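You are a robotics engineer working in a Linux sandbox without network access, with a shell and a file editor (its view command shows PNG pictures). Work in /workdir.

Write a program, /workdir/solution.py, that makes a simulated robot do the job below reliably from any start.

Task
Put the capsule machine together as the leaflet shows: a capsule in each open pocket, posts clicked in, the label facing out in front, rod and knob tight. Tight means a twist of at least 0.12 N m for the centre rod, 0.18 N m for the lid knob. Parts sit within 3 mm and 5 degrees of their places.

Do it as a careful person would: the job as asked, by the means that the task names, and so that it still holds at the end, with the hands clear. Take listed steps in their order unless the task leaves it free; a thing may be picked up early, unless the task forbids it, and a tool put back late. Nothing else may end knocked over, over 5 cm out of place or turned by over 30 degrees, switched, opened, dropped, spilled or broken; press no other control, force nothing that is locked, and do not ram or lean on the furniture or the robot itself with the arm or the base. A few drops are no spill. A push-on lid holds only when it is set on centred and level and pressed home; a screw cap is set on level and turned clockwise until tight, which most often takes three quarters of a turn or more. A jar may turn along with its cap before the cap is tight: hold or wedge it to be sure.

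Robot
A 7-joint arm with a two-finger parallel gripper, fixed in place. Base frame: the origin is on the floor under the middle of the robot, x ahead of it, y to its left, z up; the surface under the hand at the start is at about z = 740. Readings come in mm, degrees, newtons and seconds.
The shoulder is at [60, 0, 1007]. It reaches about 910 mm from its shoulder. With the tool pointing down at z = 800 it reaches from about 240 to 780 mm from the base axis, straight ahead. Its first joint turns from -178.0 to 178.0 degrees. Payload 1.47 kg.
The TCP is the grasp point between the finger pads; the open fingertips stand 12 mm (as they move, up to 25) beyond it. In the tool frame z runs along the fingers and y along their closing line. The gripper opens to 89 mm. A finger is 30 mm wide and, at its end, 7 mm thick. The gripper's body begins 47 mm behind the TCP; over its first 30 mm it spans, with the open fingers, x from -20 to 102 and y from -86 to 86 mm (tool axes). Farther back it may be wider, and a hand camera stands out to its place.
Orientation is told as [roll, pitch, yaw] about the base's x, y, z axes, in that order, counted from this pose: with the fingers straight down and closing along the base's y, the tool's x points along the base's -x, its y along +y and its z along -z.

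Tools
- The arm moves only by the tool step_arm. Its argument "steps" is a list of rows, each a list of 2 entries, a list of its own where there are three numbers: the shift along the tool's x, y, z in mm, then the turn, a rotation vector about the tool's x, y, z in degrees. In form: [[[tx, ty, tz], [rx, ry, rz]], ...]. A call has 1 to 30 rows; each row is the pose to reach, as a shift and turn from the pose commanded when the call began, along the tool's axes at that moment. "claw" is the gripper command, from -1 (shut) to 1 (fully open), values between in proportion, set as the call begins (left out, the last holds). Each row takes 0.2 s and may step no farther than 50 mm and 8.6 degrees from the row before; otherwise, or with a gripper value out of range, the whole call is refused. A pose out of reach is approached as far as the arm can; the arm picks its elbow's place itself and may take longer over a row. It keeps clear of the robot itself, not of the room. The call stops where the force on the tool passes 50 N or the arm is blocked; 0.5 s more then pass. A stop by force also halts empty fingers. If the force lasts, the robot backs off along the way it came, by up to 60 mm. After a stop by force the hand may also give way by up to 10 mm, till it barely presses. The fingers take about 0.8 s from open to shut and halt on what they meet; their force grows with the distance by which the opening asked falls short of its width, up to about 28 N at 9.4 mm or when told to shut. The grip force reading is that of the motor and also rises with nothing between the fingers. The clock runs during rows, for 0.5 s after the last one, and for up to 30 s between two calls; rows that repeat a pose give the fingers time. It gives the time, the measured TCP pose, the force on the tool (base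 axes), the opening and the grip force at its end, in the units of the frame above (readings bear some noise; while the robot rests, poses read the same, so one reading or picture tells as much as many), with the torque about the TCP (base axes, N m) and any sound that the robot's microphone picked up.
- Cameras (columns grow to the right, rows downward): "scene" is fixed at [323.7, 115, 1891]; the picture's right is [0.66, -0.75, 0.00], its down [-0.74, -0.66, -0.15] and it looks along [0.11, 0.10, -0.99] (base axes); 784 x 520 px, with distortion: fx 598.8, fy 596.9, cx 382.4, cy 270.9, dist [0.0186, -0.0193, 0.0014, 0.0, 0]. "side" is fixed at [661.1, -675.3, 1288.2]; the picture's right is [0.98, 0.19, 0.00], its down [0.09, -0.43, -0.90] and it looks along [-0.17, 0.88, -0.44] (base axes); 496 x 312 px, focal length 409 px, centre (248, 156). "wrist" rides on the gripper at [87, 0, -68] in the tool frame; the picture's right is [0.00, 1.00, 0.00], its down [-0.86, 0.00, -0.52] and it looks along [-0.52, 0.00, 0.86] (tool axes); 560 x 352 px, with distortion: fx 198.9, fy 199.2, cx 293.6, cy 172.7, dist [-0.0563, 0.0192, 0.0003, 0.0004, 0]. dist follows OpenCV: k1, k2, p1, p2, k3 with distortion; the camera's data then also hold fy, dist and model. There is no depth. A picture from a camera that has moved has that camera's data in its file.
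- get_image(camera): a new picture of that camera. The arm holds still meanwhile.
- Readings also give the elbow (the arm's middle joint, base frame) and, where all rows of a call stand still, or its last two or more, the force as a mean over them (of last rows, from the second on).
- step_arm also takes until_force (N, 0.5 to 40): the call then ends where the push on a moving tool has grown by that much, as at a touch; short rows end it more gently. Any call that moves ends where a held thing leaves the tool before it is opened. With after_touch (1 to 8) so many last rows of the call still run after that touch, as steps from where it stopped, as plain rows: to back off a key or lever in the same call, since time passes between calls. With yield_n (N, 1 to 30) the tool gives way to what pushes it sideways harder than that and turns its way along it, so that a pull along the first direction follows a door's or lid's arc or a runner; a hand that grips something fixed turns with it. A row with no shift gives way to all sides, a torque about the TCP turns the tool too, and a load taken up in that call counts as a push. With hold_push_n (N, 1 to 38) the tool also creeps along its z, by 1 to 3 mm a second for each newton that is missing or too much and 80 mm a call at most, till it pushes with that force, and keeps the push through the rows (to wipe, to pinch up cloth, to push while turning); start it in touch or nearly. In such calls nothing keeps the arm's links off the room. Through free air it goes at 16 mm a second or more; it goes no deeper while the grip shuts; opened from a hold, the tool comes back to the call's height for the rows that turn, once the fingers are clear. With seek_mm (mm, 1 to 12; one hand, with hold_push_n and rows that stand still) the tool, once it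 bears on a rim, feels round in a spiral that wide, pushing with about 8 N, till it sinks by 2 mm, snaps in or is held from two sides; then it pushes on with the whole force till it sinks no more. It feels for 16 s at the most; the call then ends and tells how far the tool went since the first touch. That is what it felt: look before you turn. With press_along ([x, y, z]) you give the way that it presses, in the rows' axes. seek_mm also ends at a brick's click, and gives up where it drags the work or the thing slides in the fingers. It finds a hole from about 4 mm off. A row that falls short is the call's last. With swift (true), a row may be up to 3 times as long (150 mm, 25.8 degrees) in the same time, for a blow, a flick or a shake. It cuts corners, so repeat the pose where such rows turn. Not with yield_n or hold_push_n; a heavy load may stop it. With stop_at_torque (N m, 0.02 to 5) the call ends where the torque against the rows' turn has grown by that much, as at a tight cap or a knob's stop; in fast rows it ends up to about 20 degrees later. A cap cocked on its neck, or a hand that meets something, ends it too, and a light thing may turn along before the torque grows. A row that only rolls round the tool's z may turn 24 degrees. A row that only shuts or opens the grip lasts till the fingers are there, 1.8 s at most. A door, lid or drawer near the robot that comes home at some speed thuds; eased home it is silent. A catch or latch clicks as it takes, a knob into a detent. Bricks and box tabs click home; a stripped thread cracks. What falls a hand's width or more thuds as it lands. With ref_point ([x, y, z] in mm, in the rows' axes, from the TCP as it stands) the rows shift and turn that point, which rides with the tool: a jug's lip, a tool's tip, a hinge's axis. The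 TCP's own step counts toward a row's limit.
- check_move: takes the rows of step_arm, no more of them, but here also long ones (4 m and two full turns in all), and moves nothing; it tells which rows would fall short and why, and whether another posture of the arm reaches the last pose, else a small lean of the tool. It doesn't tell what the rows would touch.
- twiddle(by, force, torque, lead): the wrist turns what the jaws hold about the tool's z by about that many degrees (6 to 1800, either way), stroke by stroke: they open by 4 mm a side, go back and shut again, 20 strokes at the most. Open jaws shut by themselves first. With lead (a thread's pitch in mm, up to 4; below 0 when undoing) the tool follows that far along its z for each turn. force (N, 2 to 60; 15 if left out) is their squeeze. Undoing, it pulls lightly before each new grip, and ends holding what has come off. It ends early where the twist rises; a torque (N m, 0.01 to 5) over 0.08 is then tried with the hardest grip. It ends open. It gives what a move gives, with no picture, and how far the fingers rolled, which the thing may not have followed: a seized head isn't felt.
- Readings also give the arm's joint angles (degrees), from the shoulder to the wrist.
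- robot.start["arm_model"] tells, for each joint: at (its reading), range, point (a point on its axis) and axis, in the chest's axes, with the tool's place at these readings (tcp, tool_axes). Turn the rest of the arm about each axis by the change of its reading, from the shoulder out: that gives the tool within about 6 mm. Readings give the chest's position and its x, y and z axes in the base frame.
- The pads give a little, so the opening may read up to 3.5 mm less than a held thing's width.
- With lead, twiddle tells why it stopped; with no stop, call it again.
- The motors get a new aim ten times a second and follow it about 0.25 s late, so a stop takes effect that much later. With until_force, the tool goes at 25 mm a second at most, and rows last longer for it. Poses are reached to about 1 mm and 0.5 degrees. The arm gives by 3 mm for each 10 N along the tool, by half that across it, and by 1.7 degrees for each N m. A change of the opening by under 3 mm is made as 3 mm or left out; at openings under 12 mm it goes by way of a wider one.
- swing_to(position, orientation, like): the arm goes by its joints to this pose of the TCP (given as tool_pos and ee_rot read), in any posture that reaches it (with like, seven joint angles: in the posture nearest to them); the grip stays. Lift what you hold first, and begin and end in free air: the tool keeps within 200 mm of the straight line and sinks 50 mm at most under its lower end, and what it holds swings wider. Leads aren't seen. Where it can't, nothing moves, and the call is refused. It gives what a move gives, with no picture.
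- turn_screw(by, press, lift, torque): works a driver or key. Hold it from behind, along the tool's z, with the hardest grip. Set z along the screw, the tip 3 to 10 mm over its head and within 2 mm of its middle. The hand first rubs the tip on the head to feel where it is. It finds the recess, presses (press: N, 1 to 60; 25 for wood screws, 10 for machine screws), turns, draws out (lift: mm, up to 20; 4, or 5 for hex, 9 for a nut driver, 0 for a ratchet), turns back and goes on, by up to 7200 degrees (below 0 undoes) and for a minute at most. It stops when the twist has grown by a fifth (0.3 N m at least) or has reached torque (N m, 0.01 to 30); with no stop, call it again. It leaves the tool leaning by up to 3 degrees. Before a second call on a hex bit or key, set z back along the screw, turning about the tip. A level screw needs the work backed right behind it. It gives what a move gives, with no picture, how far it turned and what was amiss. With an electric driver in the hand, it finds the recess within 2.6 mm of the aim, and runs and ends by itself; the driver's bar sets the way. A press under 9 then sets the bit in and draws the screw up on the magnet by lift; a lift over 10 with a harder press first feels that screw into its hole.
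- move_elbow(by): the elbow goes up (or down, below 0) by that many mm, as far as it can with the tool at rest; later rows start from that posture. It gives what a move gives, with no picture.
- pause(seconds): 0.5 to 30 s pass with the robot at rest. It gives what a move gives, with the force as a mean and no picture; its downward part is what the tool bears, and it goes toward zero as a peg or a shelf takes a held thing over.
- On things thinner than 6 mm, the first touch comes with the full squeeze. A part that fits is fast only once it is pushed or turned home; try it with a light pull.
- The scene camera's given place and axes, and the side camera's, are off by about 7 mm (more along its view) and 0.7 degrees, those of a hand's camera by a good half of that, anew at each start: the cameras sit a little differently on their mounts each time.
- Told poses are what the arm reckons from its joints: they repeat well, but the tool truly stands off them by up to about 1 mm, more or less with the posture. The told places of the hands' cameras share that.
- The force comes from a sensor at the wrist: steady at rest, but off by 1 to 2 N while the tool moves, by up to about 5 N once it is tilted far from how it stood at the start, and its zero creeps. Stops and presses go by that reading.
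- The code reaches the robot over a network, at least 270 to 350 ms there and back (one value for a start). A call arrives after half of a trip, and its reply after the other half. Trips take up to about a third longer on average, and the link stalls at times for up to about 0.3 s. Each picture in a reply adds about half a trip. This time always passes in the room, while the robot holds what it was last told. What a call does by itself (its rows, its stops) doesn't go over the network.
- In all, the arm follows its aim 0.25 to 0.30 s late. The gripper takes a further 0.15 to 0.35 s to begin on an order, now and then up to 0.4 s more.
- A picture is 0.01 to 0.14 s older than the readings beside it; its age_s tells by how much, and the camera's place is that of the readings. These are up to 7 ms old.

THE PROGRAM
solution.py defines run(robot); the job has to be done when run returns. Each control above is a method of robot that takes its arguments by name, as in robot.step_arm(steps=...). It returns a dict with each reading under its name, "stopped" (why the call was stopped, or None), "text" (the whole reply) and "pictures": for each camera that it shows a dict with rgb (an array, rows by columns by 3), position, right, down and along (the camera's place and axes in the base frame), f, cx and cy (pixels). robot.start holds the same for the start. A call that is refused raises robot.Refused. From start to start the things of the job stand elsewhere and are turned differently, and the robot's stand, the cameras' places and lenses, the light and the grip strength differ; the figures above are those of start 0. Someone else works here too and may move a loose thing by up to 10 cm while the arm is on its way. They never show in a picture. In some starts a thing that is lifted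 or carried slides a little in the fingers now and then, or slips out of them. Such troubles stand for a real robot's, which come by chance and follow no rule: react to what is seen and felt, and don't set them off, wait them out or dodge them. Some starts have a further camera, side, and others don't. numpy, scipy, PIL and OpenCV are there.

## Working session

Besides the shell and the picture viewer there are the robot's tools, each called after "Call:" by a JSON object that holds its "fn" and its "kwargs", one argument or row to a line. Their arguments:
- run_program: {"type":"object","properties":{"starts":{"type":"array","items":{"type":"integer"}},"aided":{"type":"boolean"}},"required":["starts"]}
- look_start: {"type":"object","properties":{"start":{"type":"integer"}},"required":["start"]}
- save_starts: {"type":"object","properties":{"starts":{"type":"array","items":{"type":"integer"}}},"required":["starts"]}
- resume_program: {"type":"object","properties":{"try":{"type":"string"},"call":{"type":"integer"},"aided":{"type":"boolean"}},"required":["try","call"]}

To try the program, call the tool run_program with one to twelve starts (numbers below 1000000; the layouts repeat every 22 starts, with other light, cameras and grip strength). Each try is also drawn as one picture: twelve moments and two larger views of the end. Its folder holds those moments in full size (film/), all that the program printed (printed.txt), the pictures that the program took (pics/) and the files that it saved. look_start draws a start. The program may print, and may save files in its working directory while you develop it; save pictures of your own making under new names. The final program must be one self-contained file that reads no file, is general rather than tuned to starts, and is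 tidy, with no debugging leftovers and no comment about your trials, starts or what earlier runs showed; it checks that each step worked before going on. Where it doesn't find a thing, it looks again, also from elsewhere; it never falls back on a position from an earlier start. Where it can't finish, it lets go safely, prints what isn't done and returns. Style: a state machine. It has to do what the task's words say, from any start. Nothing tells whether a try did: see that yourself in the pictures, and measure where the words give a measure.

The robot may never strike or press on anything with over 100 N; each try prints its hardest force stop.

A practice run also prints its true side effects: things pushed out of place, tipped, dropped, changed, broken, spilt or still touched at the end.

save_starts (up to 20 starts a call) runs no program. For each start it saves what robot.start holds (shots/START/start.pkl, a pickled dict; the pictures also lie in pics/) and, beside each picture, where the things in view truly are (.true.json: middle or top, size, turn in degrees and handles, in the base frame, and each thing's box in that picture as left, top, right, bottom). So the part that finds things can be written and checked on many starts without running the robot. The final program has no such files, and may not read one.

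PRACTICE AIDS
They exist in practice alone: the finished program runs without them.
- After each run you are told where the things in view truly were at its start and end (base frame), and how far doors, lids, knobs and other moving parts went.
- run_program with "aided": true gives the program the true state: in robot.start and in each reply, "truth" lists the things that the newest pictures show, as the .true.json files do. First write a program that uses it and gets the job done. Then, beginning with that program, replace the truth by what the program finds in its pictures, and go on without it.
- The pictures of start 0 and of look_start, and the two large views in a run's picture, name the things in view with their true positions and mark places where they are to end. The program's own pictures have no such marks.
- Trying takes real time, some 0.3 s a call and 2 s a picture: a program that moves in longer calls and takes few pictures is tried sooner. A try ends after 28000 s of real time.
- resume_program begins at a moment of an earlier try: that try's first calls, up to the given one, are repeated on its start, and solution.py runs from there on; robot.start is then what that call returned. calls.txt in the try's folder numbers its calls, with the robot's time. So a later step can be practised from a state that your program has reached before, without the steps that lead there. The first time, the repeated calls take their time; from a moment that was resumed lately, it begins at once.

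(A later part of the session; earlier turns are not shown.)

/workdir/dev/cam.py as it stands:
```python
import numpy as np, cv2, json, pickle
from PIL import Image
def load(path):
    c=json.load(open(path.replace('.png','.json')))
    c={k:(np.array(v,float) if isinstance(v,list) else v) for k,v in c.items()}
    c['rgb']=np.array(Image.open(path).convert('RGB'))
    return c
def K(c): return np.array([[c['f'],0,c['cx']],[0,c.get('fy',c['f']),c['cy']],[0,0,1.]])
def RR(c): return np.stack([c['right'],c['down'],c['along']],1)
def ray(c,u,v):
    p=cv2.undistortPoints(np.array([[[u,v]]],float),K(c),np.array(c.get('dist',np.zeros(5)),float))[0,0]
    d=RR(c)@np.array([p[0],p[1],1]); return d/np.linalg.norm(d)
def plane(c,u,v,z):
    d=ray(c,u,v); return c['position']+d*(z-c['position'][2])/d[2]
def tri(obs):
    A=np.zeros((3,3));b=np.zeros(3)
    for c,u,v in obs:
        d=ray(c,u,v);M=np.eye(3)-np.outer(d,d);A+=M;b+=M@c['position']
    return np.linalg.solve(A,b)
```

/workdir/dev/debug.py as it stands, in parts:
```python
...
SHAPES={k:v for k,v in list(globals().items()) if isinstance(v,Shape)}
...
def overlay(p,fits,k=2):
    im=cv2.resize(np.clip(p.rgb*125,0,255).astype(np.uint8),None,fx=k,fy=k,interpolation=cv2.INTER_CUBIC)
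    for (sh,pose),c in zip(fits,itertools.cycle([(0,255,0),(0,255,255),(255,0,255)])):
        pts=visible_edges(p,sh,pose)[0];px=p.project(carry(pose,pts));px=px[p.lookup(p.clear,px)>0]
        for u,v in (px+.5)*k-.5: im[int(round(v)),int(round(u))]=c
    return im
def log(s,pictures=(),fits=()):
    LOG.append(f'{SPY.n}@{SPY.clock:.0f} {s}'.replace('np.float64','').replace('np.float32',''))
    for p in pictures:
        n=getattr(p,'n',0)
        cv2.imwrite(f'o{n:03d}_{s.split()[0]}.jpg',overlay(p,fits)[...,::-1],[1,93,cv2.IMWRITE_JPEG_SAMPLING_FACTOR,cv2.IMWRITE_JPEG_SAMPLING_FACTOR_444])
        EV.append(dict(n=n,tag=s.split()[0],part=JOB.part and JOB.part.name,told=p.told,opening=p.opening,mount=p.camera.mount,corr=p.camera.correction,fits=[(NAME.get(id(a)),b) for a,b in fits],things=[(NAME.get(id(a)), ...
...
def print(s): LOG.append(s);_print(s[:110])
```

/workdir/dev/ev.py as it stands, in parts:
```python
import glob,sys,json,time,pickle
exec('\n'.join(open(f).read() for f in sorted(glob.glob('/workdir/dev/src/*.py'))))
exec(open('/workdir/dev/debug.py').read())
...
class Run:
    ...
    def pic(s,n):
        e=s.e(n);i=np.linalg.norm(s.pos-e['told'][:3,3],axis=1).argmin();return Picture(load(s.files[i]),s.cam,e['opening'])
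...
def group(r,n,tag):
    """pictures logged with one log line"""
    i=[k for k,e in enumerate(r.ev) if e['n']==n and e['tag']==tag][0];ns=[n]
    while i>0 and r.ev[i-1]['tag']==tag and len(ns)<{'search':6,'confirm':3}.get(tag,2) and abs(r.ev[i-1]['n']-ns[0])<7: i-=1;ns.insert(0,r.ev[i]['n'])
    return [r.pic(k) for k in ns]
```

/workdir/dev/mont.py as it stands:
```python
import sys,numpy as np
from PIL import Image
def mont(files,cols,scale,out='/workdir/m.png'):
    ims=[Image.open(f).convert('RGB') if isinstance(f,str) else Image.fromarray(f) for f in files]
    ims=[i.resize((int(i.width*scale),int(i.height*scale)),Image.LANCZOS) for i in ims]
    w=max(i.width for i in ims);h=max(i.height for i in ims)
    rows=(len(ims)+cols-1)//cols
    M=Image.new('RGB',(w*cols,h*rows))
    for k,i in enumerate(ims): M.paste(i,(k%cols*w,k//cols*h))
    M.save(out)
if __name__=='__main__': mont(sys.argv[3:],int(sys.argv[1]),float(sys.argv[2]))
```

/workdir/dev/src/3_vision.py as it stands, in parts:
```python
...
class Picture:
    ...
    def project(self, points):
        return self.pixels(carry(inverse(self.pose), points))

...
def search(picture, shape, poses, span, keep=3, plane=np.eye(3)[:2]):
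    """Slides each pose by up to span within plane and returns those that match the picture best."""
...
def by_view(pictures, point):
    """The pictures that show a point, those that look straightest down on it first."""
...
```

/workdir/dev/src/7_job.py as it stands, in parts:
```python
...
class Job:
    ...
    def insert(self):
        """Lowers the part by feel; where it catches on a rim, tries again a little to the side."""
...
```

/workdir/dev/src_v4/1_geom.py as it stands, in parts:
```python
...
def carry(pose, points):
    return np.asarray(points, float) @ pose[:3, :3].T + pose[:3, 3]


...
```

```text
truly, at the start (base frame, mm): machine body middle [505.0, 230.0, 790.0], turned 56.0 degrees; coin drawer middle [557.0, 1.0, 777.0], turned -127.0 degrees; coin mechanism middle [698.0, -163.0, 769.0], turned 147.0 degrees; deck plate middle [449.0, 420.0, 754.0], turned -44.0 degrees; capsule wheel middle [322.0, 312.0, 755.0], turned -45.0 degrees; brush plate middle [614.0, 347.0, 755.0], turned 1.0 degrees; toy capsule middle [633.0, -85.0, 756.0], turned 141.0 degrees; toy capsule middle [774.0, -119.0, 756.0], turned -8.0 degrees; toy capsule middle [748.0, 65.0, 756.0], turned -25.0 degrees; plain pane middle [354.0, 653.0, 797.0], turned 38.0 degrees; plain pane middle [377.0, 624.0, 797.0], turned 38.0 degrees; plain pane middle [401.0, 594.0, 797.0], turned 38.0 degrees; front pane middle [424.0, 564.0, 797.0], turned 38.0 degrees; machine lid middle [929.0, -6.0, 753.0], turned -14.0 degrees; corner post middle [262.0, 576.0, 806.0], turned -52.0 degrees; corner post middle [296.0, 533.0, 806.0], turned -52.0 degrees
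truly, at the end (base frame, mm): machine body middle [505.0, 230.0, 790.0], turned 56.0 degrees; coin drawer middle [557.0, 1.0, 777.0], turned -127.0 degrees; coin mechanism middle [698.0, -163.0, 769.0], turned 147.0 degrees; deck plate middle [503.0, 231.0, 848.0], turned 56.0 degrees; capsule wheel middle [259.0, 245.0, 755.0], turned -44.0 degrees; brush plate middle [614.0, 347.0, 755.0], turned 1.0 degrees; toy capsule middle [633.0, -85.0, 756.0], turned 141.0 degrees; toy capsule middle [774.0, -119.0, 756.0], turned -8.0 degrees; toy capsule middle [748.0, 65.0, 756.0], turned -25.0 degrees; plain pane middle [363.0, 425.0, 741.0], turned -37.0 degrees; plain pane middle [445.0, 272.0, 889.0], turned 56.0 degrees; plain pane middle [464.0, 172.0, 889.0], turned 146.0 degrees; front pane middle [562.0, 192.0, 889.0], turned 56.0 degrees; machine lid middle [929.0, -6.0, 753.0], turned -14.0 degrees; corner post middle [484.0, 330.0, 884.0], turned -35.0 degrees; corner post middle [601.0, 250.0, 884.0], turned -124.0 degrees
post 1: it slipped out of the fingers
post 1: it does not go in
solution.py:587: RuntimeWarning: divide by zero encountered in scalar divide
  pixel = 1 / np.linalg.norm(picture.project(middle + plane) - picture.project(middle), axis=1).max()
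post 1: it does not go in
solution.py:587: RuntimeWarning: divide by zero encountered in scalar divide
  pixel = 1 / np.linalg.norm(picture.project(middle + plane) - picture.project(middle), axis=1).max()
post 1: it was put down for a new grip
post 1: it does not show in its place
post 3: it slipped out of the fingers
post 4: it slipped out of the fingers
plain pane 1: it slipped out of the fingers
plain pane 1: it lies flat and was slid along
plain pane 1: it lies flat and was slid along
plain pane 1: it lies flat and was slid along
plain pane 1: it lies flat and was slid along
plain pane 1: it was slid into the open
plain pane 1: it lies flat and was slid along
plain pane 1: it was slid into the open
plain pane 1: it lies flat and was slid along
plain pane 1: the arm was stopped as it rose: 
plain pane 1: it lies flat and was slid along
plain pane 3: it slipped out of the fingers
plain pane 3: it lies flat and was slid along
plain pane 3: it lies flat and was slid along
plain pane 3: it lies flat and was slid along
plain pane 3: it lies flat and was slid along
plain pane 3: it lies flat and was slid along
solution.py:587: RuntimeWarning: divide by zero encountered in scalar divide
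  pixel = 1 / np.linalg.norm(picture.project(middle + plane) - picture.project(middle), axis=1).max()
END calls 950 clock 2067 cpu 210

start 104: the program ran to its end; ended at 1468 s after 649 calls; force stops 0; side effects: none; picture: runs/031_start104/film.png
truly, at the start (base frame, mm): machine body middle [506.0, 198.0, 790.0], turned -37.0 degrees; coin drawer middle [626.0, 91.0, 777.0], turned -54.0 degrees; coin mechanism middle [528.0, 29.0, 769.0], turned -121.0 degrees; deck plate middle [521.0, 454.0, 754.0], turned 58.0 degrees; capsule wheel middle [379.0, 331.0, 755.0], turned -54.0 degrees; brush plate middle [661.0, 317.0, 755.0], turned 51.0 degrees; toy capsule middle [652.0, -46.0, 756.0], turned -73.0 degrees; toy capsule middle [689.0, -96.0, 756.0], turned -67.0 degrees; toy capsule middle [716.0, 13.0, 756.0], turned -70.0 degrees; plain pane middle [326.0, 614.0, 797.0], turned 52.0 degrees; plain pane middle [356.0, 591.0, 797.0], turned 52.0 degrees; plain pane middle [386.0, 567.0, 797.0], turned 52.0 degrees; front pane middle [415.0, 543.0, 797.0], turned 52.0 degrees; machine lid middle [875.0, 82.0, 753.0], turned 163.0 degrees; corner post middle [255.0, 517.0, 806.0], turned -38.0 degrees; corner post middle [298.0, 483.0, 806.0], turned -38.0 degrees
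truly, at the end (base frame, mm): machine body middle [506.0, 197.0, 790.0], turned -37.0 degrees; coin drawer middle [626.0, 91.0, 777.0], turned -54.0 degrees; coin mechanism middle [528.0, 29.0, 769.0], turned -121.0 degrees; deck plate middle [508.0, 199.0, 848.0], turned -37.0 degrees; capsule wheel middle [376.0, 324.0, 755.0], turned -56.0 degrees; brush plate middle [719.0, 279.0, 757.0], turned 71.0 degrees; toy capsule middle [652.0, -46.0, 756.0], turned -73.0 degrees; toy capsule middle [689.0, -96.0, 756.0], turned -67.0 degrees; toy capsule middle [716.0, 13.0, 756.0], turned -70.0 degrees; plain pane middle [610.0, 352.0, 741.0], turned 136.0 degrees; plain pane middle [549.0, 256.0, 889.0], turned -37.0 degrees; plain pane middle [565.0, 156.0, 889.0], turned 53.0 degrees; front pane middle [466.0, 143.0, 889.0], turned -37.0 degrees; machine lid middle [875.0, 82.0, 753.0], turned 163.0 degrees; corner post middle [607.0, 214.0, 884.0], turned -36.0 degrees; corner post middle [522.0, 100.0, 884.0], turned -36.0 degrees
post 1: it slipped out of the fingers
post 2: it slipped out of the fingers
post 3: it slipped out of the fingers
post 4: it slipped out of the fingers
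plain pane 3: it slipped out of the fingers
plain pane 3: it lies flat and was slid along
plain pane 3: it lies flat and was slid along
plain pane 3: it lies flat and was slid along
plain pane 3: it lies flat and was slid along
plain pane 3: it was slid into the open
plain pane 3: it lies flat and was slid along
plain pane 3: it was slid into the open
plain pane 3: it lies flat and was slid along
plain pane 3: it was slid into the open
plain pane 3: it lies flat and was slid along
END calls 649 clock 1467 cpu 192

start 105: the program ran to its end; ended at 3270 s after 1357 calls; force stops 0; side effects: none; picture: runs/031_start105/film.png
truly, at the start (base frame, mm): machine body middle [491.0, -165.0, 790.0], turned -71.0 degrees; coin drawer middle [453.0, -368.0, 777.0], turned 8.0 degrees; coin mechanism middle [331.0, -186.0, 769.0], turned 47.0 degrees; deck plate middle [608.0, 55.0, 754.0], turned -92.0 degrees; capsule wheel middle [374.0, 49.0, 755.0], turned -116.0 degrees; brush plate middle [660.0, -175.0, 755.0], turned -7.0 degrees; toy capsule middle [372.0, -367.0, 756.0], turned -84.0 degrees; toy capsule middle [424.0, -528.0, 756.0], turned -53.0 degrees; toy capsule middle [321.0, -438.0, 756.0], turned -105.0 degrees; plain pane middle [593.0, 282.0, 797.0], turned 1.0 degrees; plain pane middle [594.0, 244.0, 797.0], turned 1.0 degrees; plain pane middle [594.0, 206.0, 797.0], turned 1.0 degrees; front pane middle [595.0, 168.0, 797.0], turned 1.0 degrees; machine lid middle [720.0, -501.0, 753.0], turned -158.0 degrees; corner post middle [473.0, 276.0, 806.0], turned -89.0 degrees; corner post middle [474.0, 221.0, 806.0], turned -89.0 degrees
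truly, at the end (base frame, mm): machine body middle [492.0, -165.0, 790.0], turned -71.0 degrees; coin drawer middle [453.0, -368.0, 777.0], turned 8.0 degrees; coin mechanism middle [331.0, -186.0, 769.0], turned 47.0 degrees; deck plate middle [495.0, -164.0, 848.0], turned -71.0 degrees; capsule wheel middle [285.0, 59.0, 755.0], turned -97.0 degrees; brush plate middle [673.0, -292.0, 755.0], turned 23.0 degrees; toy capsule middle [372.0, -367.0, 756.0], turned -84.0 degrees; toy capsule middle [424.0, -528.0, 756.0], turned -53.0 degrees; toy capsule middle [321.0, -438.0, 756.0], turned -105.0 degrees; plain pane middle [618.0, 202.0, 741.0], turned -16.0 degrees; plain pane middle [721.0, 377.0, 741.0], turned 90.0 degrees; plain pane middle [666.0, -167.0, 741.0], turned 90.0 degrees; front pane middle [472.0, -97.0, 889.0], turned -161.0 degrees; machine lid middle [720.0, -501.0, 753.0], turned -158.0 degrees; corner post middle [584.0, -209.0, 884.0], turned -160.0 degrees; corner post middle [449.0, -254.0, 884.0], turned 20.0 degrees
post 1: it slipped out of the fingers
post 2: it slipped out of the fingers
post 2: it does not show in its place
post 3: it slipped out of the fingers
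post 3: what looked like it is something else
post 3: it does not go in
solution.py:587: RuntimeWarning: divide by zero encountered in scalar divide
  pixel = 1 / np.linalg.norm(picture.project(middle + plane) - picture.project(middle), axis=1).max()
post 3: it was put down for a new grip
post 4: it slipped out of the fingers
front pane: it slipped out of the fingers
front pane: it lies flat and was slid along
front pane: it lies flat and was slid along
front pane: what looked like it is something else
front pane: what looked like it is something else
front pane: what looked like it is something else
front pane: what looked like it is something else
front pane: what looked like it is something else
front pane: it was slid into the open
front pane: it lies flat and was slid along
front pane: it lies flat and was slid along
plain pane 1: it was slid into the open
plain pane 1: it slipped out of the fingers
plain pane 1: it lies flat and was slid along
plain pane 1: it was slid into the open
plain pane 1: it lies flat and was slid along
plain pane 1: it was slid into the open
plain pane 1: it lies flat and was slid along
plain pane 1: it lies flat and was slid along
plain pane 1: it lies flat and was slid along
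plain pane 1: it was slid into the open
plain pane 1: it lies flat and was slid along
plain pane 2: it slipped out of the fingers
plain pane 2: it lies flat and was slid along
plain pane 2: it lies flat and was slid along
plain pane 2: it lies flat and was slid along
plain pane 2: it lies flat and was slid along
plain pane 2: it lies flat and was slid along
plain pane 2: it lies flat and was slid along
plain pane 2: it lies flat and was slid along
plain pane 2: it was slid into the open
plain pane 2: it was slid into the open
plain pane 2: it lies flat and was slid along
plain pane 3: it slipped out of the fingers
plain pane 3: it lies flat and was slid along
plain pane 3: it lies flat and was slid along
plain pane 3: it lies flat and was slid along
plain pane 3: it lies flat and was slid along
solution.py:587: RuntimeWarning: divide by zero encountered in scalar divide
  pixel = 1 / np.linalg.norm(picture.project(middle + plane) - picture.project(middle), axis=1).max()
END calls 1357 clock 3270 cpu 625

start 106: the program ran to its end; ended at 2497 s after 1168 calls; force stops 1, the hardest at 50 N; side effects: none; picture: runs/031_start106/film.png
truly, at the start (base frame, mm): machine body middle [564.0, 348.0, 790.0], turned -39.0 degrees; coin drawer middle [482.0, 199.0, 777.0], turned 17.0 degrees; coin mechanism middle [640.0, 129.0, 769.0], turned -22.0 degrees; deck plate middle [490.0, 525.0, 754.0], turned -47.0 degrees; capsule wheel middle [384.0, 416.0, 755.0], turned -50.0 degrees; brush plate middle [772.0, 200.0, 755.0], turned -66.0 degrees; toy capsule middle [609.0, 54.0, 756.0], turned -33.0 degrees; toy capsule middle [705.0, 27.0, 756.0], turned -36.0 degrees; toy capsule middle [737.0, 89.0, 756.0], turned 135.0 degrees; plain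 pane middle [301.0, 658.0, 797.0], turned 31.0 degrees; plain pane middle [320.0, 625.0, 797.0], turned 31.0 degrees; plain pane middle [340.0, 592.0, 797.0], turned 31.0 degrees; front pane middle [359.0, 560.0, 797.0], turned 31.0 degrees; machine lid middle [921.0, 116.0, 753.0], turned 136.0 degrees; corner post middle [200.0, 593.0, 806.0], turned -59.0 degrees; corner post middle [228.0, 545.0, 806.0], turned -59.0 degrees
truly, at the end (base frame, mm): machine body middle [564.0, 348.0, 790.0], turned -39.0 degrees; coin drawer middle [482.0, 199.0, 777.0], turned 17.0 degrees; coin mechanism middle [640.0, 129.0, 769.0], turned -22.0 degrees; deck plate middle [565.0, 349.0, 848.0], turned -39.0 degrees; capsule wheel middle [385.0, 412.0, 755.0], turned -53.0 degrees; brush plate middle [772.0, 200.0, 755.0], turned -66.0 degrees; toy capsule middle [609.0, 54.0, 756.0], turned -33.0 degrees; toy capsule middle [705.0, 27.0, 756.0], turned -36.0 degrees; toy capsule middle [737.0, 89.0, 756.0], turned 135.0 degrees; plain pane middle [563.0, 586.0, 741.0], turned 132.0 degrees; plain pane middle [609.0, 405.0, 889.0], turned -39.0 degrees; plain pane middle [621.0, 306.0, 889.0], turned 51.0 degrees; front pane middle [520.0, 294.0, 890.0], turned -39.0 degrees; machine lid middle [921.0, 116.0, 753.0], turned 136.0 degrees; corner post middle [665.0, 361.0, 884.0], turned 52.0 degrees; corner post middle [576.0, 250.0, 884.0], turned -129.0 degrees
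post 3: it slipped out of the fingers
post 3: it was slid into the open
post 3: it does not go in
solution.py:587: RuntimeWarning: divide by zero encountered in scalar divide
  pixel = 1 / np.linalg.norm(picture.project(middle + plane) - picture.project(middle), axis=1).max()
post 3: it does not go in
solution.py:587: RuntimeWarning: divide by zero encountered in scalar divide
  pixel = 1 / np.linalg.norm(picture.project(middle + plane) - picture.project(middle), axis=1).max()
post 3: it does not go in
solution.py:587: RuntimeWarning: divide by zero encountered in scalar divide
  pixel = 1 / np.linalg.norm(picture.project(middle + plane) - picture.project(middle), axis=1).max()
post 3: it does not go in
post 3: it was put down for a new grip
post 3: it does not go in
solution.py:587: RuntimeWarning: divide by zero encountered in scalar divide
  pixel = 1 / np.linalg.norm(picture.project(middle + plane) - picture.project(middle), axis=1).max()
post 3: it does not go in
solution.py:587: RuntimeWarning: divide by zero encountered in scalar divide
  pixel = 1 / np.linalg.norm(picture.project(middle + plane) - picture.project(middle), axis=1).max()
post 3: it was put down for a new grip
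post 4: it slipped out of the fingers
plain pane 1: it slipped out of the fingers
plain pane 2: it does not go in
solution.py:587: RuntimeWarning: divide by zero encountered in scalar divide
  pixel = 1 / np.linalg.norm(picture.project(middle + plane) - picture.project(middle), axis=1).max()
plain pane 2: it was put down for a new grip
plain pane 3: it slipped out of the fingers
plain pane 3: it lies flat and was slid along
plain pane 3: it lies flat and was slid along
plain pane 3: it was slid into the open
plain pane 3: it lies flat and was slid along
plain pane 3: it was slid into the open
plain pane 3: it lies flat and was slid along
plain pane 3: it was slid into the open
plain pane 3: it lies flat and was slid along
plain pane 3: it was slid into the open
plain pane 3: it lies flat and was slid along
END calls 1168 clock 2497 cpu 250

start 107: the program ran to its end; ended at 1989 s after 845 calls; force stops 0; side effects: none; picture: runs/031_start107/film.png
truly, at the start (base frame, mm): machine body middle [558.0, 334.0, 790.0], turned -45.0 degrees; coin drawer middle [767.0, -140.0, 777.0], turned -144.0 degrees; coin mechanism middle [577.0, 132.0, 769.0], turned -48.0 degrees; deck plate middle [464.0, 524.0, 754.0], turned 37.0 degrees; capsule wheel middle [357.0, 382.0, 755.0], turned -41.0 degrees; brush plate middle [675.0, 231.0, 766.0], turned -88.0 degrees; toy capsule middle [549.0, 26.0, 756.0], turned -142.0 degrees; toy capsule middle [718.0, -63.0, 756.0], turned -36.0 degrees; toy capsule middle [681.0, 65.0, 756.0], turned -43.0 degrees; plain pane middle [303.0, 672.0, 797.0], turned 45.0 degrees; plain pane middle [329.0, 645.0, 797.0], turned 45.0 degrees; plain pane middle [356.0, 618.0, 797.0], turned 45.0 degrees;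 front pane middle [383.0, 591.0, 797.0], turned 45.0 degrees; machine lid middle [805.0, 147.0, 753.0], turned 136.0 degrees; corner post middle [220.0, 585.0, 806.0], turned -45.0 degrees; corner post middle [259.0, 546.0, 806.0], turned -45.0 degrees
truly, at the end (base frame, mm): machine body middle [558.0, 334.0, 790.0], turned -45.0 degrees; coin drawer middle [767.0, -140.0, 777.0], turned -144.0 degrees; coin mechanism middle [577.0, 132.0, 769.0], turned -48.0 degrees; deck plate middle [560.0, 335.0, 848.0], turned -45.0 degrees; capsule wheel middle [291.0, 318.0, 755.0], turned -41.0 degrees; brush plate middle [675.0, 231.0, 766.0], turned -88.0 degrees; toy capsule middle [549.0, 26.0, 756.0], turned -142.0 degrees; toy capsule middle [718.0, -63.0, 756.0], turned -36.0 degrees; toy capsule middle [681.0, 65.0, 756.0], turned -43.0 degrees; plain pane middle [336.0, 425.0, 741.0], turned -46.0 degrees; plain pane middle [610.0, 386.0, 889.0], turned -45.0 degrees; plain pane middle [610.0, 286.0, 890.0], turned 45.0 degrees; front pane middle [508.0, 509.0, 741.0], turned 130.0 degrees; machine lid middle [805.0, 147.0, 753.0], turned 136.0 degrees; corner post middle [660.0, 336.0, 884.0], turned -44.0 degrees; corner post middle [560.0, 235.0, 884.0], turned -134.0 degrees
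post 1: it slipped out of the fingers
post 3: it slipped out of the fingers
front pane: it slipped out of the fingers
front pane: it lies flat and was slid along
front pane: it lies flat and was slid along
front pane: it lies flat and was slid along
front pane: it was slid into the open
front pane: it lies flat and was slid along
front pane: it was slid into the open
front pane: it lies flat and was slid along
front pane: it was slid into the open
front pane: it lies flat and was slid along
front pane: it was slid into the open
plain pane 2: it slipped out of the fingers
plain pane 3: it slipped out of the fingers
plain pane 3: it lies flat and was slid along
plain pane 3: it lies flat and was slid along
plain pane 3: it was slid into the open
plain pane 3: it lies flat and was slid along
plain pane 3: it lies flat and was slid along
plain pane 3: it lies flat and was slid along
plain pane 3: it lies flat and was slid along
plain pane 3: it lies flat and was slid along
plain pane 3: it lies flat and was slid along
plain pane 3: it lies flat and was slid along
END calls 845 clock 1989 cpu 271

start 108: the program ran to its end; ended at 3122 s after 1250 calls; force stops 1, the hardest at 50 N; side effects: none; picture: runs/031_start108/film.png
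truly, at the start (base frame, mm): machine body middle [550.0, -193.0, 790.0], turned -94.0 degrees; coin drawer middle [430.0, -402.0, 777.0], turned 1.0 degrees; coin mechanism middle [320.0, -286.0, 769.0], turned 129.0 degrees; deck plate middle [580.0, -2.0, 754.0], turned -104.0 degrees; capsule wheel middle [371.0, -59.0, 755.0], turned 165.0 degrees; brush plate middle [533.0, -324.0, 758.0], turned 83.0 degrees; toy capsule middle [329.0, -530.0, 756.0], turned 39.0 degrees; toy capsule middle [316.0, -591.0, 756.0], turned -113.0 degrees; toy capsule middle [509.0, -495.0, 756.0], turned -85.0 degrees; plain pane middle [560.0, 235.0, 797.0], turned 0.0 degrees; plain pane middle [561.0, 197.0, 797.0], turned 0.0 degrees; plain pane middle [561.0, 159.0, 797.0], turned 0.0 degrees; front pane middle [561.0, 121.0, 797.0], turned 0.0 degrees; machine lid middle [703.0, -537.0, 753.0], turned -45.0 degrees; corner post middle [440.0, 230.0, 806.0], turned -90.0 degrees; corner post middle [441.0, 175.0, 806.0], turned -90.0 degrees
truly, at the end (base frame, mm): machine body middle [550.0, -193.0, 790.0], turned -93.0 degrees; coin drawer middle [430.0, -402.0, 777.0], turned 1.0 degrees; coin mechanism middle [320.0, -286.0, 769.0], turned 129.0 degrees; deck plate middle [553.0, -193.0, 848.0], turned -94.0 degrees; capsule wheel middle [346.0, -61.0, 755.0], turned 168.0 degrees; brush plate middle [533.0, -324.0, 758.0], turned 83.0 degrees; toy capsule middle [329.0, -530.0, 756.0], turned 39.0 degrees; toy capsule middle [316.0, -591.0, 756.0], turned -113.0 degrees; toy capsule middle [509.0, -495.0, 756.0], turned -85.0 degrees; plain pane middle [479.0, -42.0, 744.0], turned 87.0 degrees; plain pane middle [654.0, 45.0, 741.0], turned -80.0 degrees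; plain pane middle [452.0, -51.0, 741.0], turned -90.0 degrees; front pane middle [482.0, -188.0, 890.0], turned -94.0 degrees; machine lid middle [703.0, -537.0, 753.0], turned -45.0 degrees; corner post middle [619.0, -268.0, 884.0], turned -93.0 degrees; corner post middle [477.0, -260.0, 884.0], turned 87.0 degrees
post 1: it slipped out of the fingers
post 1: the fingers ran into something
post 1: the fingers ran into something
solution.py:587: RuntimeWarning: divide by zero encountered in scalar divide
  pixel = 1 / np.linalg.norm(picture.project(middle + plane) - picture.project(middle), axis=1).max()
post 1: it does not show in its place
solution.py:587: RuntimeWarning: divide by zero encountered in scalar divide
  pixel = 1 / np.linalg.norm(picture.project(middle + plane) - picture.project(middle), axis=1).max()
post 2: it slipped out of the fingers
post 2: it does not show in its place
post 4: it slipped out of the fingers
plain pane 1: it slipped out of the fingers
plain pane 1: it lies flat and was slid along
plain pane 1: it lies flat and was slid along
plain pane 1: it lies flat and was slid along
plain pane 1: it was slid into the open
plain pane 1: it lies flat and was slid along
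plain pane 1: it lies flat and was slid along
plain pane 1: it lies flat and was slid along
plain pane 1: it lies flat and was slid along
plain pane 1: it was slid into the open
plain pane 1: it lies flat and was slid along
plain pane 2: it slipped out of the fingers
plain pane 2: it lies flat and was slid along
plain pane 2: what looked like it is something else
plain pane 2: what looked like it is something else
plain pane 2: what looked like it is something else
plain pane 2: what looked like it is something else
plain pane 2: there is no way to grip it
plain pane 2: there is no way to grip it
plain pane 2: it was slid into the open
plain pane 2: it lies flat and was slid along
plain pane 2: what looked like it is something else
plain pane 3: it slipped out of the fingers
plain pane 3: it lies flat and was slid along
plain pane 3: it lies flat and was slid along
plain pane 3: it lies flat and was slid along
plain pane 3: it lies flat and was slid along
plain pane 3: it lies flat and was slid along
plain pane 3: it lies flat and was slid along
plain pane 3: it lies flat and was slid along
plain pane 3: it lies flat and was slid along
plain pane 3: it lies flat and was slid along
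plain pane 3: it lies flat and was slid along
END calls 1250 clock 3122 cpu 631

start 109: the program ran to its end; ended at 1725 s after 759 calls; force stops 1, the hardest at 88 N; side effects: none; picture: runs/031_start109/film.png
truly, at the start (base frame, mm): machine body middle [543.0, -178.0, 790.0], turned -77.0 degrees; coin drawer middle [342.0, -259.0, 777.0], turned 79.0 degrees; coin mechanism middle [319.0, -132.0, 769.0], turned -108.0 degrees; deck plate middle [544.0, 14.0, 754.0], turned 22.0 degrees; capsule wheel middle [316.0, 13.0, 755.0], turned -69.0 degrees; brush plate middle [538.0, -338.0, 767.0], turned -76.0 degrees; toy capsule middle [356.0, -401.0, 756.0], turned -66.0 degrees; toy capsule middle [308.0, -556.0, 756.0], turned -109.0 degrees; toy capsule middle [401.0, -521.0, 756.0], turned -39.0 degrees; plain pane middle [556.0, 248.0, 797.0], turned -3.0 degrees; plain pane middle [554.0, 210.0, 797.0], turned -3.0 degrees; plain pane middle [552.0, 172.0, 797.0], turned -3.0 degrees; front pane middle [550.0, 134.0, 797.0], turned -3.0 degrees; machine lid middle [662.0, -524.0, 753.0], turned -137.0 degrees; corner post middle [436.0, 249.0, 806.0], turned -93.0 degrees; corner post middle [433.0, 194.0, 806.0], turned -93.0 degrees
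truly, at the end (base frame, mm): machine body middle [543.0, -178.0, 790.0], turned -77.0 degrees; coin drawer middle [342.0, -259.0, 777.0], turned 79.0 degrees; coin mechanism middle [319.0, -132.0, 769.0], turned -108.0 degrees; deck plate middle [547.0, -178.0, 848.0], turned -77.0 degrees; capsule wheel middle [316.0, 13.0, 755.0], turned -69.0 degrees; brush plate middle [538.0, -338.0, 767.0], turned -76.0 degrees; toy capsule middle [356.0, -401.0, 756.0], turned -66.0 degrees; toy capsule middle [308.0, -556.0, 756.0], turned -109.0 degrees; toy capsule middle [401.0, -521.0, 756.0], turned -39.0 degrees; plain pane middle [615.0, -161.0, 890.0], turned -77.0 degrees; plain pane middle [642.0, 197.0, 805.0], turned -5.0 degrees; plain pane middle [563.0, -247.0, 890.0], turned 13.0 degrees; front pane middle [477.0, -193.0, 889.0], turned -77.0 degrees; machine lid middle [662.0, -524.0, 753.0], turned -137.0 degrees; corner post middle [631.0, -230.0, 884.0], turned -77.0 degrees; corner post middle [493.0, -263.0, 884.0], turned -167.0 degrees
post 2: it slipped out of the fingers
post 3: it slipped out of the fingers
post 4: it slipped out of the fingers
front pane: it slipped out of the fingers
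front pane: it does not show in its place
plain pane 1: it slipped out of the fingers
plain pane 2: the rack is not where it was
plain pane 2: what looked like it is something else
plain pane 2: what looked like it is something else
plain pane 2: what looked like it is something else
plain pane 2: it slipped out of the fingers
plain pane 2: it was slid into the open
plain pane 2: it was slid into the open
plain pane 2: it lies flat and was slid along
plain pane 2: it lies flat and was slid along
solution.py:587: RuntimeWarning: divide by zero encountered in scalar divide
  pixel = 1 / np.linalg.norm(picture.project(middle + plane) - picture.project(middle), axis=1).max()
plain pane 3: it is not where it was seen
plain pane 3: what looked like it is something else
plain pane 3: the arm was stopped on its way: 
plain pane 3: what looked like it is something else
plain pane 3: the arm was stopped on its way: 
plain pane 3: the arm was stopped on its way: 
plain pane 3: what looked like it is something else
plain pane 3: the arm was stopped on its way: 
plain pane 3: the arm was stopped on its way: 
plain pane 3: what looked like it is something else
plain pane 3: the arm was stopped on its way: 
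END calls 759 clock 1724 cpu 311

start 110: the program ran to its end; ended at 2721 s after 1172 calls; force stops 1, the hardest at 58 N; side effects: none; picture: runs/031_start110/film.png
truly, at the start (base frame, mm): machine body middle [489.0, 265.0, 790.0], turned -46.0 degrees; coin drawer middle [418.0, 113.0, 777.0], turned -134.0 degrees; coin mechanism middle [554.0, 130.0, 769.0], turned 107.0 degrees; deck plate middle [431.0, 445.0, 754.0], turned 127.0 degrees; capsule wheel middle [272.0, 309.0, 755.0], turned 154.0 degrees; brush plate middle [670.0, 223.0, 761.0], turned 80.0 degrees; toy capsule middle [510.0, 22.0, 756.0], turned -26.0 degrees; toy capsule middle [765.0, -35.0, 756.0], turned -6.0 degrees; toy capsule middle [615.0, -36.0, 756.0], turned -30.0 degrees; plain pane middle [273.0, 640.0, 797.0], turned 40.0 degrees; plain pane middle [297.0, 611.0, 797.0], turned 40.0 degrees; plain pane middle [322.0, 581.0, 797.0], turned 40.0 degrees; front pane middle [346.0, 552.0, 797.0], turned 40.0 degrees; machine lid middle [862.0, 98.0, 753.0], turned -176.0 degrees; corner post middle [184.0, 559.0, 806.0], turned -50.0 degrees; corner post middle [219.0, 517.0, 806.0], turned -50.0 degrees
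truly, at the end (base frame, mm): machine body middle [489.0, 265.0, 790.0], turned -46.0 degrees; coin drawer middle [418.0, 113.0, 777.0], turned -134.0 degrees; coin mechanism middle [554.0, 130.0, 769.0], turned 107.0 degrees; deck plate middle [492.0, 267.0, 848.0], turned -46.0 degrees; capsule wheel middle [201.0, 252.0, 755.0], turned -161.0 degrees; brush plate middle [670.0, 223.0, 761.0], turned 80.0 degrees; toy capsule middle [510.0, 22.0, 756.0], turned -26.0 degrees; toy capsule middle [765.0, -35.0, 756.0], turned -6.0 degrees; toy capsule middle [615.0, -36.0, 756.0], turned -30.0 degrees; plain pane middle [544.0, 446.0, 744.0], turned -47.0 degrees; plain pane middle [476.0, 436.0, 741.0], turned -54.0 degrees; plain pane middle [30.0, 451.0, 741.0], turned -45.0 degrees; front pane middle [439.0, 218.0, 889.0], turned -46.0 degrees; machine lid middle [862.0, 98.0, 753.0], turned -176.0 degrees; corner post middle [592.0, 265.0, 884.0], turned -46.0 degrees; corner post middle [489.0, 167.0, 884.0], turned -137.0 degrees
post 1: it slipped out of the fingers
post 3: it slipped out of the fingers
post 4: it slipped out of the fingers
front pane: it slipped out of the fingers
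front pane: it lies flat and was slid along
front pane: it lies flat and was slid along
front pane: it lies flat and was slid along
solution.py:587: RuntimeWarning: divide by zero encountered in scalar divide
  pixel = 1 / np.linalg.norm(picture.project(middle + plane) - picture.project(middle), axis=1).max()
plain pane 1: it slipped out of the fingers
plain pane 1: it was slid into the open
plain pane 1: it lies flat and was slid along
plain pane 1: it lies flat and was slid along
plain pane 1: it lies flat and was slid along
plain pane 1: it lies flat and was slid along
plain pane 1: it lies flat and was slid along
plain pane 1: it lies flat and was slid along
plain pane 1: the arm was stopped on its way: 
plain pane 1: the arm was stopped on its way: 
plain pane 1: it lies flat and was slid along
plain pane 2: it slipped out of the fingers
plain pane 2: it lies flat and was slid along
plain pane 2: it lies flat and was slid along
plain pane 2: it was slid into the open
plain pane 2: it lies flat and was slid along
plain pane 2: the arm was stopped as it rose: 
plain pane 2: it was slid into the open
plain pane 2: it lies flat and was slid along
plain pane 2: what looked like it is something else
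plain pane 2: what looked like it is something else
plain pane 2: what looked like it is something else
plain pane 3: it slipped out of the fingers
plain pane 3: it lies flat and was slid along
plain pane 3: it lies flat and was slid along
plain pane 3: it was slid into the open
plain pane 3: it lies flat and was slid along
plain pane 3: it was slid into the open
plain pane 3: it lies flat and was slid along
plain pane 3: it was slid into the open
plain pane 3: it lies flat and was slid along
plain pane 3: it was slid into the open
plain pane 3: it lies flat and was slid along
END calls 1172 clock 2721 cpu 453

start 111: the program ran to its end; ended at 3392 s after 1360 calls; force stops 0; side effects: none; picture: runs/031_start111/film.png
truly, at the start (base frame, mm): machine body middle [513.0, 302.0, 790.0], turned -139.0 degrees; coin drawer middle [407.0, 143.0, 777.0], turned -94.0 degrees; coin mechanism middle [599.0, 41.0, 769.0], turned -41.0 degrees; deck plate middle [398.0, 473.0, 754.0], turned -67.0 degrees; capsule wheel middle [303.0, 275.0, 755.0], turned -43.0 degrees; brush plate middle [666.0, 181.0, 763.0], turned -113.0 degrees; toy capsule middle [568.0, -29.0, 756.0], turned -46.0 degrees; toy capsule middle [693.0, -64.0, 756.0], turned 109.0 degrees; toy capsule middle [644.0, -22.0, 756.0], turned -75.0 degrees; plain pane middle [220.0, 649.0, 797.0], turned 51.0 degrees; plain pane middle [250.0, 625.0, 797.0], turned 51.0 degrees; plain pane middle [279.0, 601.0, 797.0], turned 51.0 degrees; front pane middle [309.0, 577.0, 797.0], turned 51.0 degrees; machine lid middle [839.0, 103.0, 753.0], turned 145.0 degrees; corner post middle [148.0, 553.0, 806.0], turned -39.0 degrees; corner post middle [190.0, 519.0, 806.0],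 turned -39.0 degrees
truly, at the end (base frame, mm): machine body middle [551.0, 275.0, 790.0], turned -145.0 degrees; coin drawer middle [417.0, 124.0, 777.0], turned -75.0 degrees; coin mechanism middle [599.0, 41.0, 769.0], turned -41.0 degrees; deck plate middle [551.0, 274.0, 848.0], turned -145.0 degrees; capsule wheel middle [345.0, 180.0, 755.0], turned -50.0 degrees; brush plate middle [666.0, 181.0, 763.0], turned -113.0 degrees; toy capsule middle [568.0, -29.0, 756.0], turned -46.0 degrees; toy capsule middle [693.0, -64.0, 756.0], turned 109.0 degrees; toy capsule middle [644.0, -22.0, 756.0], turned -75.0 degrees; plain pane middle [421.0, 374.0, 741.0], turned -46.0 degrees; plain pane middle [593.0, 216.0, 889.0], turned 35.0 degrees; plain pane middle [194.0, 526.0, 804.0], turned 112.0 degrees; front pane middle [30.0, 452.0, 741.0], turned 136.0 degrees; machine lid middle [839.0, 103.0, 753.0], turned 145.0 degrees; corner post middle [536.0, 174.0, 884.0], turned -54.0 degrees; corner post middle [453.0, 290.0, 884.0], turned -144.0 degrees
post 1: it slipped out of the fingers
post 1: it does not go in
solution.py:587: RuntimeWarning: divide by zero encountered in scalar divide
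  pixel = 1 / np.linalg.norm(picture.project(middle + plane) - picture.project(middle), axis=1).max()
post 1: it does not go in
solution.py:587: RuntimeWarning: divide by zero encountered in scalar divide
  pixel = 1 / np.linalg.norm(picture.project(middle + plane) - picture.project(middle), axis=1).max()
post 1: it was put down for a new grip
post 3: it slipped out of the fingers
post 3: it does not go in
solution.py:587: RuntimeWarning: divide by zero encountered in scalar divide
  pixel = 1 / np.linalg.norm(picture.project(middle + plane) - picture.project(middle), axis=1).max()
post 3: it does not show in its place
post 4: it slipped out of the fingers
front pane: it slipped out of the fingers
front pane: it lies flat and was slid along
front pane: it lies flat and was slid along
front pane: it lies flat and was slid along
front pane: it lies flat and was slid along
front pane: the arm was stopped on its way: 
front pane: the arm was stopped as it rose: 
front pane: the arm was stopped on its way: 
front pane: the arm was stopped as it rose: 
front pane: the arm was stopped as it rose: 
front pane: it lies flat and was slid along
plain pane 1: it was slid into the open
plain pane 1: it was slid into the open
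plain pane 1: it was slid into the open
plain pane 1: it was slid into the open
plain pane 1: it was slid into the open
plain pane 1: the fingers ran into something
plain pane 1: it was slid into the open
plain pane 1: it was slid into the open
plain pane 1: it was slid into the open
plain pane 1: it slipped out of the fingers
plain pane 1: what looked like it is something else
plain pane 2: it does not go in
plain pane 2: it was put down for a new grip
plain pane 2: it was put down for a new grip
plain pane 3: it slipped out of the fingers
plain pane 3: it lies flat and was slid along
plain pane 3: it lies flat and was slid along
plain pane 3: it lies flat and was slid along
plain pane 3: it lies flat and was slid along
plain pane 3: it was slid into the open
plain pane 3: it lies flat and was slid along
plain pane 3: it was slid into the open
plain pane 3: it lies flat and was slid along
plain pane 3: it was slid into the open
plain pane 3: it lies flat and was slid along
END calls 1360 clock 3392 cpu 616
```

```bash
cd /workdir; cat > dev/sl.py <<'E'
# sl.py run part : planned against seen slides
import sys,re,numpy as np
for a in sys.argv[1:]:
  s,part=a.split(':');L=open(f'/workdir/runs/{s.replace("_","_start")}/log.txt').read().split('=== '+part+'\n')[1].split('===')[0].split('\n');print('--',a)
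  def P(l):
    v=list(map(float,re.findall(r'\[([^\]]*)\]',l)[-1].replace('/','').split()));from scipy.spatial.transform import Rotation as R
    m=v[:3]+R.from_euler('xyz',v[3:],degrees=True).apply([0,0,49.5]);return f'({m[0]:.0f},{m[1]:.0f},{m[2]:.0f} y{v[5]%180:.0f})'
  o=''
  for l in L:
    if ' close q' in l: o+='\n'+P(l)
    elif re.search(r'\d slide ',l): o+=' '+'/'.join(l.split()[2:5:2])+' o'+l.split()[6]+' -> '+P(l)
    elif re.search(r'\d slid ',l): o+=' F'+str(np.round(eval(re.search(r'F (\[.*?\])',l).group(1))).astype(int)).replace('  ',' ')
    elif 'raised' in l or 'placed' in l: o+=' '+' '.join(l.split()[1:4])
  print(o[1:])
E
python3 dev/sl.py "031_104:plain pane 3" "031_106:plain pane 3" "031_107:front pane" "031_102:plain pane 3" "031_105:plain pane 2" "031_101:plain pane 1" | cut -c1-170
```

```text
-- 031_104:plain pane 3
(325,615,797 y52) 51/51 o88.8 -> (533,456,766 y136) F[-2 1 6] F[ 1 -1 2] F[-2 -1 7] F[ 1 -3 6] 13/13 o88.8 -> (533,436,744 y136) F[1 2 4] F[-4 -2 8] 12/73 o88.8 -> (565,3
-- 031_106:plain pane 3
(299,655,797 y31) 19/100 o88.8 -> (519,547,765 y128) F[0 0 0] F[-2 -2 6] 8/88 o88.8 -> (549,562,755 y131) F[0 1 3] 7/7 o0 -> (472,514,744 y132) F[0 2 5] 7/89 o88.8 -> (51
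-- 031_107:front pane
(382,591,797 y44) placed q 0.15 27/29 o88.8 -> (466,470,756 y130) F[0 0 0] F[0 2 6] F[-3 1 6] 12/12 o88.8 -> (453,482,744 y136) F[2 0 5] F[1 2 6] 5/82 o88.8 -> (435,447,7
-- 031_102:plain pane 3
(466,230,797 y173) 53/53 o88.8 -> (479,351,765 y90) F[-1 -2 6] F[ 0 -1 4] F[-2 1 6] F[ 0 -4 8] 24/24 o88.8 -> (603,351,744 y90) F[-2 0 3] F[-2 1 5] 43/88 o88.8 -> (522,-4
-- 031_105:plain pane 2
(592,259,797 y6) 22/104 o88.8 -> (765,202,746 y157) F[-2 -3 6] F[-2 -1 5] 31/45 o88.8 -> (675,183,743 y53) F[ 0 -4 7] F[2 0 5] F[-1 -2 7] 19/19 o88.8 -> (659,167,744 y90)
-- 031_101:plain pane 1
(559,211,797 y13) 52/52 o88.8 -> (589,61,750 y90) F[-2 0 4] F[-3 -1 8] F[ 1 -1 6] F[-1 -4 8] 11/11 o88.8 -> (558,58,743 y90) F[ 0 -1 6] F[-2 -1 7] 36/107 o88.8 -> (786,21
```

```bash
cd /workdir; sed -i "s/if ' close q' in l:/if ' confirm ' in l and '[' in l:/; s/o+=' F'+str.*/pass/" dev/sl.py; python3 dev/sl.py "031_104:plain pane 3" "031_106:plain pane 3" "031_102:plain pane 3" "031_105:plain pane 2" "031_101:plain pane 1" "031_111:front pane" | cut -c1-100; cat > dev/fl.py <<'E'
# fl.py batch name-fragment : first wide/close picture after each slip
import sys,glob,re
sys.path.insert(0,'/workdir/dev')
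from ev import *
ims=[]
for d in sorted(glob.glob(f'/workdir/runs/{sys.argv[1]}_*')):
    r=Run(d.split('/')[-1]);seen=set()
    for e in r.ev:
        if e['tag']=='confirm' and sys.argv[2] in e['part'] and e['part'] not in seen and e['fits']:
            seen.add(e['part']);ns=sorted(x['n'] for x in r.ev if x['tag']=='search' and x['part']==e['part'])[:3]
            sh=SHAPES[e['fits'][0][0]];m=carry(e['fits'][0][1],sh.middle);P=[r.pic(n) for n in ns];p=(by_view(P,m) or P)[0]
            im=np.pad(overlay(p,[(sh,e['fits'][0][1])],1),((120,120),(120,120),(0,0)));u,v=np.clip(p.project(m).astype(int),0,[559,351])+120
            c=im[v-100:v+100,u-110:u+110].copy();cv2.putText(c,d[-3:]+' '+e['part'][-6:],(2,14),0,.45,(255,0,255),1);ims.append(c)
mont(ims,7,1)
E
python3 dev/fl.py 031 pane
```

```text
-- 031_104:plain pane 3
(361,561,766 y60) 51/51 o88.8 -> (533,456,766 y136)
(492,417,744 y115) 13/13 o88.8 -> (533,436,744 y136)
(531,434,744 y136) 12/73 o88.8 -> (565,337,744 y136)
(565,338,744 y136) 9/62 o88.8 -> (621,286,744 y136)
(622,288,744 y136) 7/7 o0 -> (572,336,744 y136)
(573,334,743 y136) 7/65 o88.8 -> (611,351,743 y136)
(611,351,744 y136) 7/7 o0 -> (564,404,744 y136)
(565,403,744 y136) 9/67 o88.8 -> (611,351,744 y136)
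(611,351,743 y136) 7/7 o0 -> (564,403,743 y136)
(566,403,744 y136) 9/67 o88.8 -> (611,351,744 y136)
-- 031_106:plain pane 3
(370,565,765 y128) 19/100 o88.8 -> (519,547,765 y128)
(495,564,755 y131) 8/88 o88.8 -> (549,562,755 y131)
(519,566,744 y132) 7/7 o0 -> (472,514,744 y132)
(471,513,744 y132) 7/89 o88.8 -> (519,547,744 y132)
(518,548,744 y132) 7/7 o0 -> (461,507,744 y132) placed q 0.15
(461,507,743 y132) 8/90 o88.8 -> (519,546,743 y132)
(519,548,743 y132) 7/7 o0 -> (462,508,743 y132)
(461,509,743 y132) 8/91 o88.8 -> (519,546,743 y132)
(518,547,743 y132) 7/7 o0 -> (460,507,744 y132)
(461,507,744 y132) 8/90 o88.8 -> (519,547,744 y132)
-- 031_102:plain pane 3
(459,167,765 y173) 53/53 o88.8 -> (479,351,765 y90)
(451,355,744 y115) 24/24 o88.8 -> (603,351,744 y90)
(603,352,744 y91) 43/88 o88.8 -> (522,-40,744 y91)
(541,5,744 y64) 14/14 o88.8 -> (550,-15,744 y90)
(550,-17,744 y90) 9/49 o88.8 -> (496,-67,744 y90)
(497,-66,744 y90) 7/42 o88.8 -> (462,-100,744 y90)
(473,-73,743 y92) 5/39 o88.8 -> (456,-107,743 y92) placed q 0.40
(471,-83,744 y95) 5/39 o88.8 -> (449,-114,744 y95) placed q 0.51
(512,-108,808 y64)
(460,-98,743 y104)
-- 031_105:plain pane 2
(610,79,746 y157) 22/104 o88.8 -> (765,202,746 y157)
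(738,187,743 y3) 31/45 o88.8 -> (675,183,743 y53)
(692,179,744 y50) 19/19 o88.8 -> (659,167,744 y90)
(694,162,744 y61) 16/16 o88.8 -> (670,188,744 y90)
(686,175,744 y82) 8/8 o88.8 -> (659,187,744 y90)
(680,176,744 y82) 6/6 o88.8 -> (660,187,744 y90)
(667,185,744 y89) 36/78 o88.8 -> (665,442,744 y89)
(681,444,743 y91) 7/7 o0 -> (744,412,743 y91)
(743,412,743 y91) 7/7 o0 -> (806,383,743 y91)
(803,380,744 y90) 9/60 o88.8 -> (725,382,744 y90)
-- 031_101:plain pane 1
(447,48,750 y179) 52/52 o88.8 -> (589,61,750 y90)
(560,88,743 y105) 11/11 o88.8 -> (558,58,743 y90)
(557,59,744 y90) 36/107 o88.8 -> (786,219,744 y90)
(783,222,744 y90) 7/7 o0 -> (806,156,744 y90)
(804,157,743 y90) 9/78 o88.8 -> (776,239,743 y90)
(773,238,744 y90) 7/7 o0 -> (798,173,744 y90)
(797,173,744 y89) 10/77 o88.8 -> (776,259,744 y89)
(774,257,744 y89) 5/68 o88.8 -> (776,299,744 y89)
(773,297,744 y89) 7/7 o0 -> (790,229,744 y89)
(790,229,744 y89) 5/72 o88.8 -> (776,259,744 y89)
-- 031_111:front pane
(373,579,759 y128) 81/81 o88.8 -> (434,486,759 y136)
(456,453,744 y11) 29/29 o88.8 -> (425,487,744 y136)
(424,485,744 y136) 20/45 o88.8 -> (280,393,744 y136)
(278,393,744 y136) 27/27 o88.8 -> (64,416,744 y136)
(66,417,743 y136)
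(66,417,743 y136)
(66,417,743 y136) 7/7 o88.8 -> (29,452,743 y136)
```

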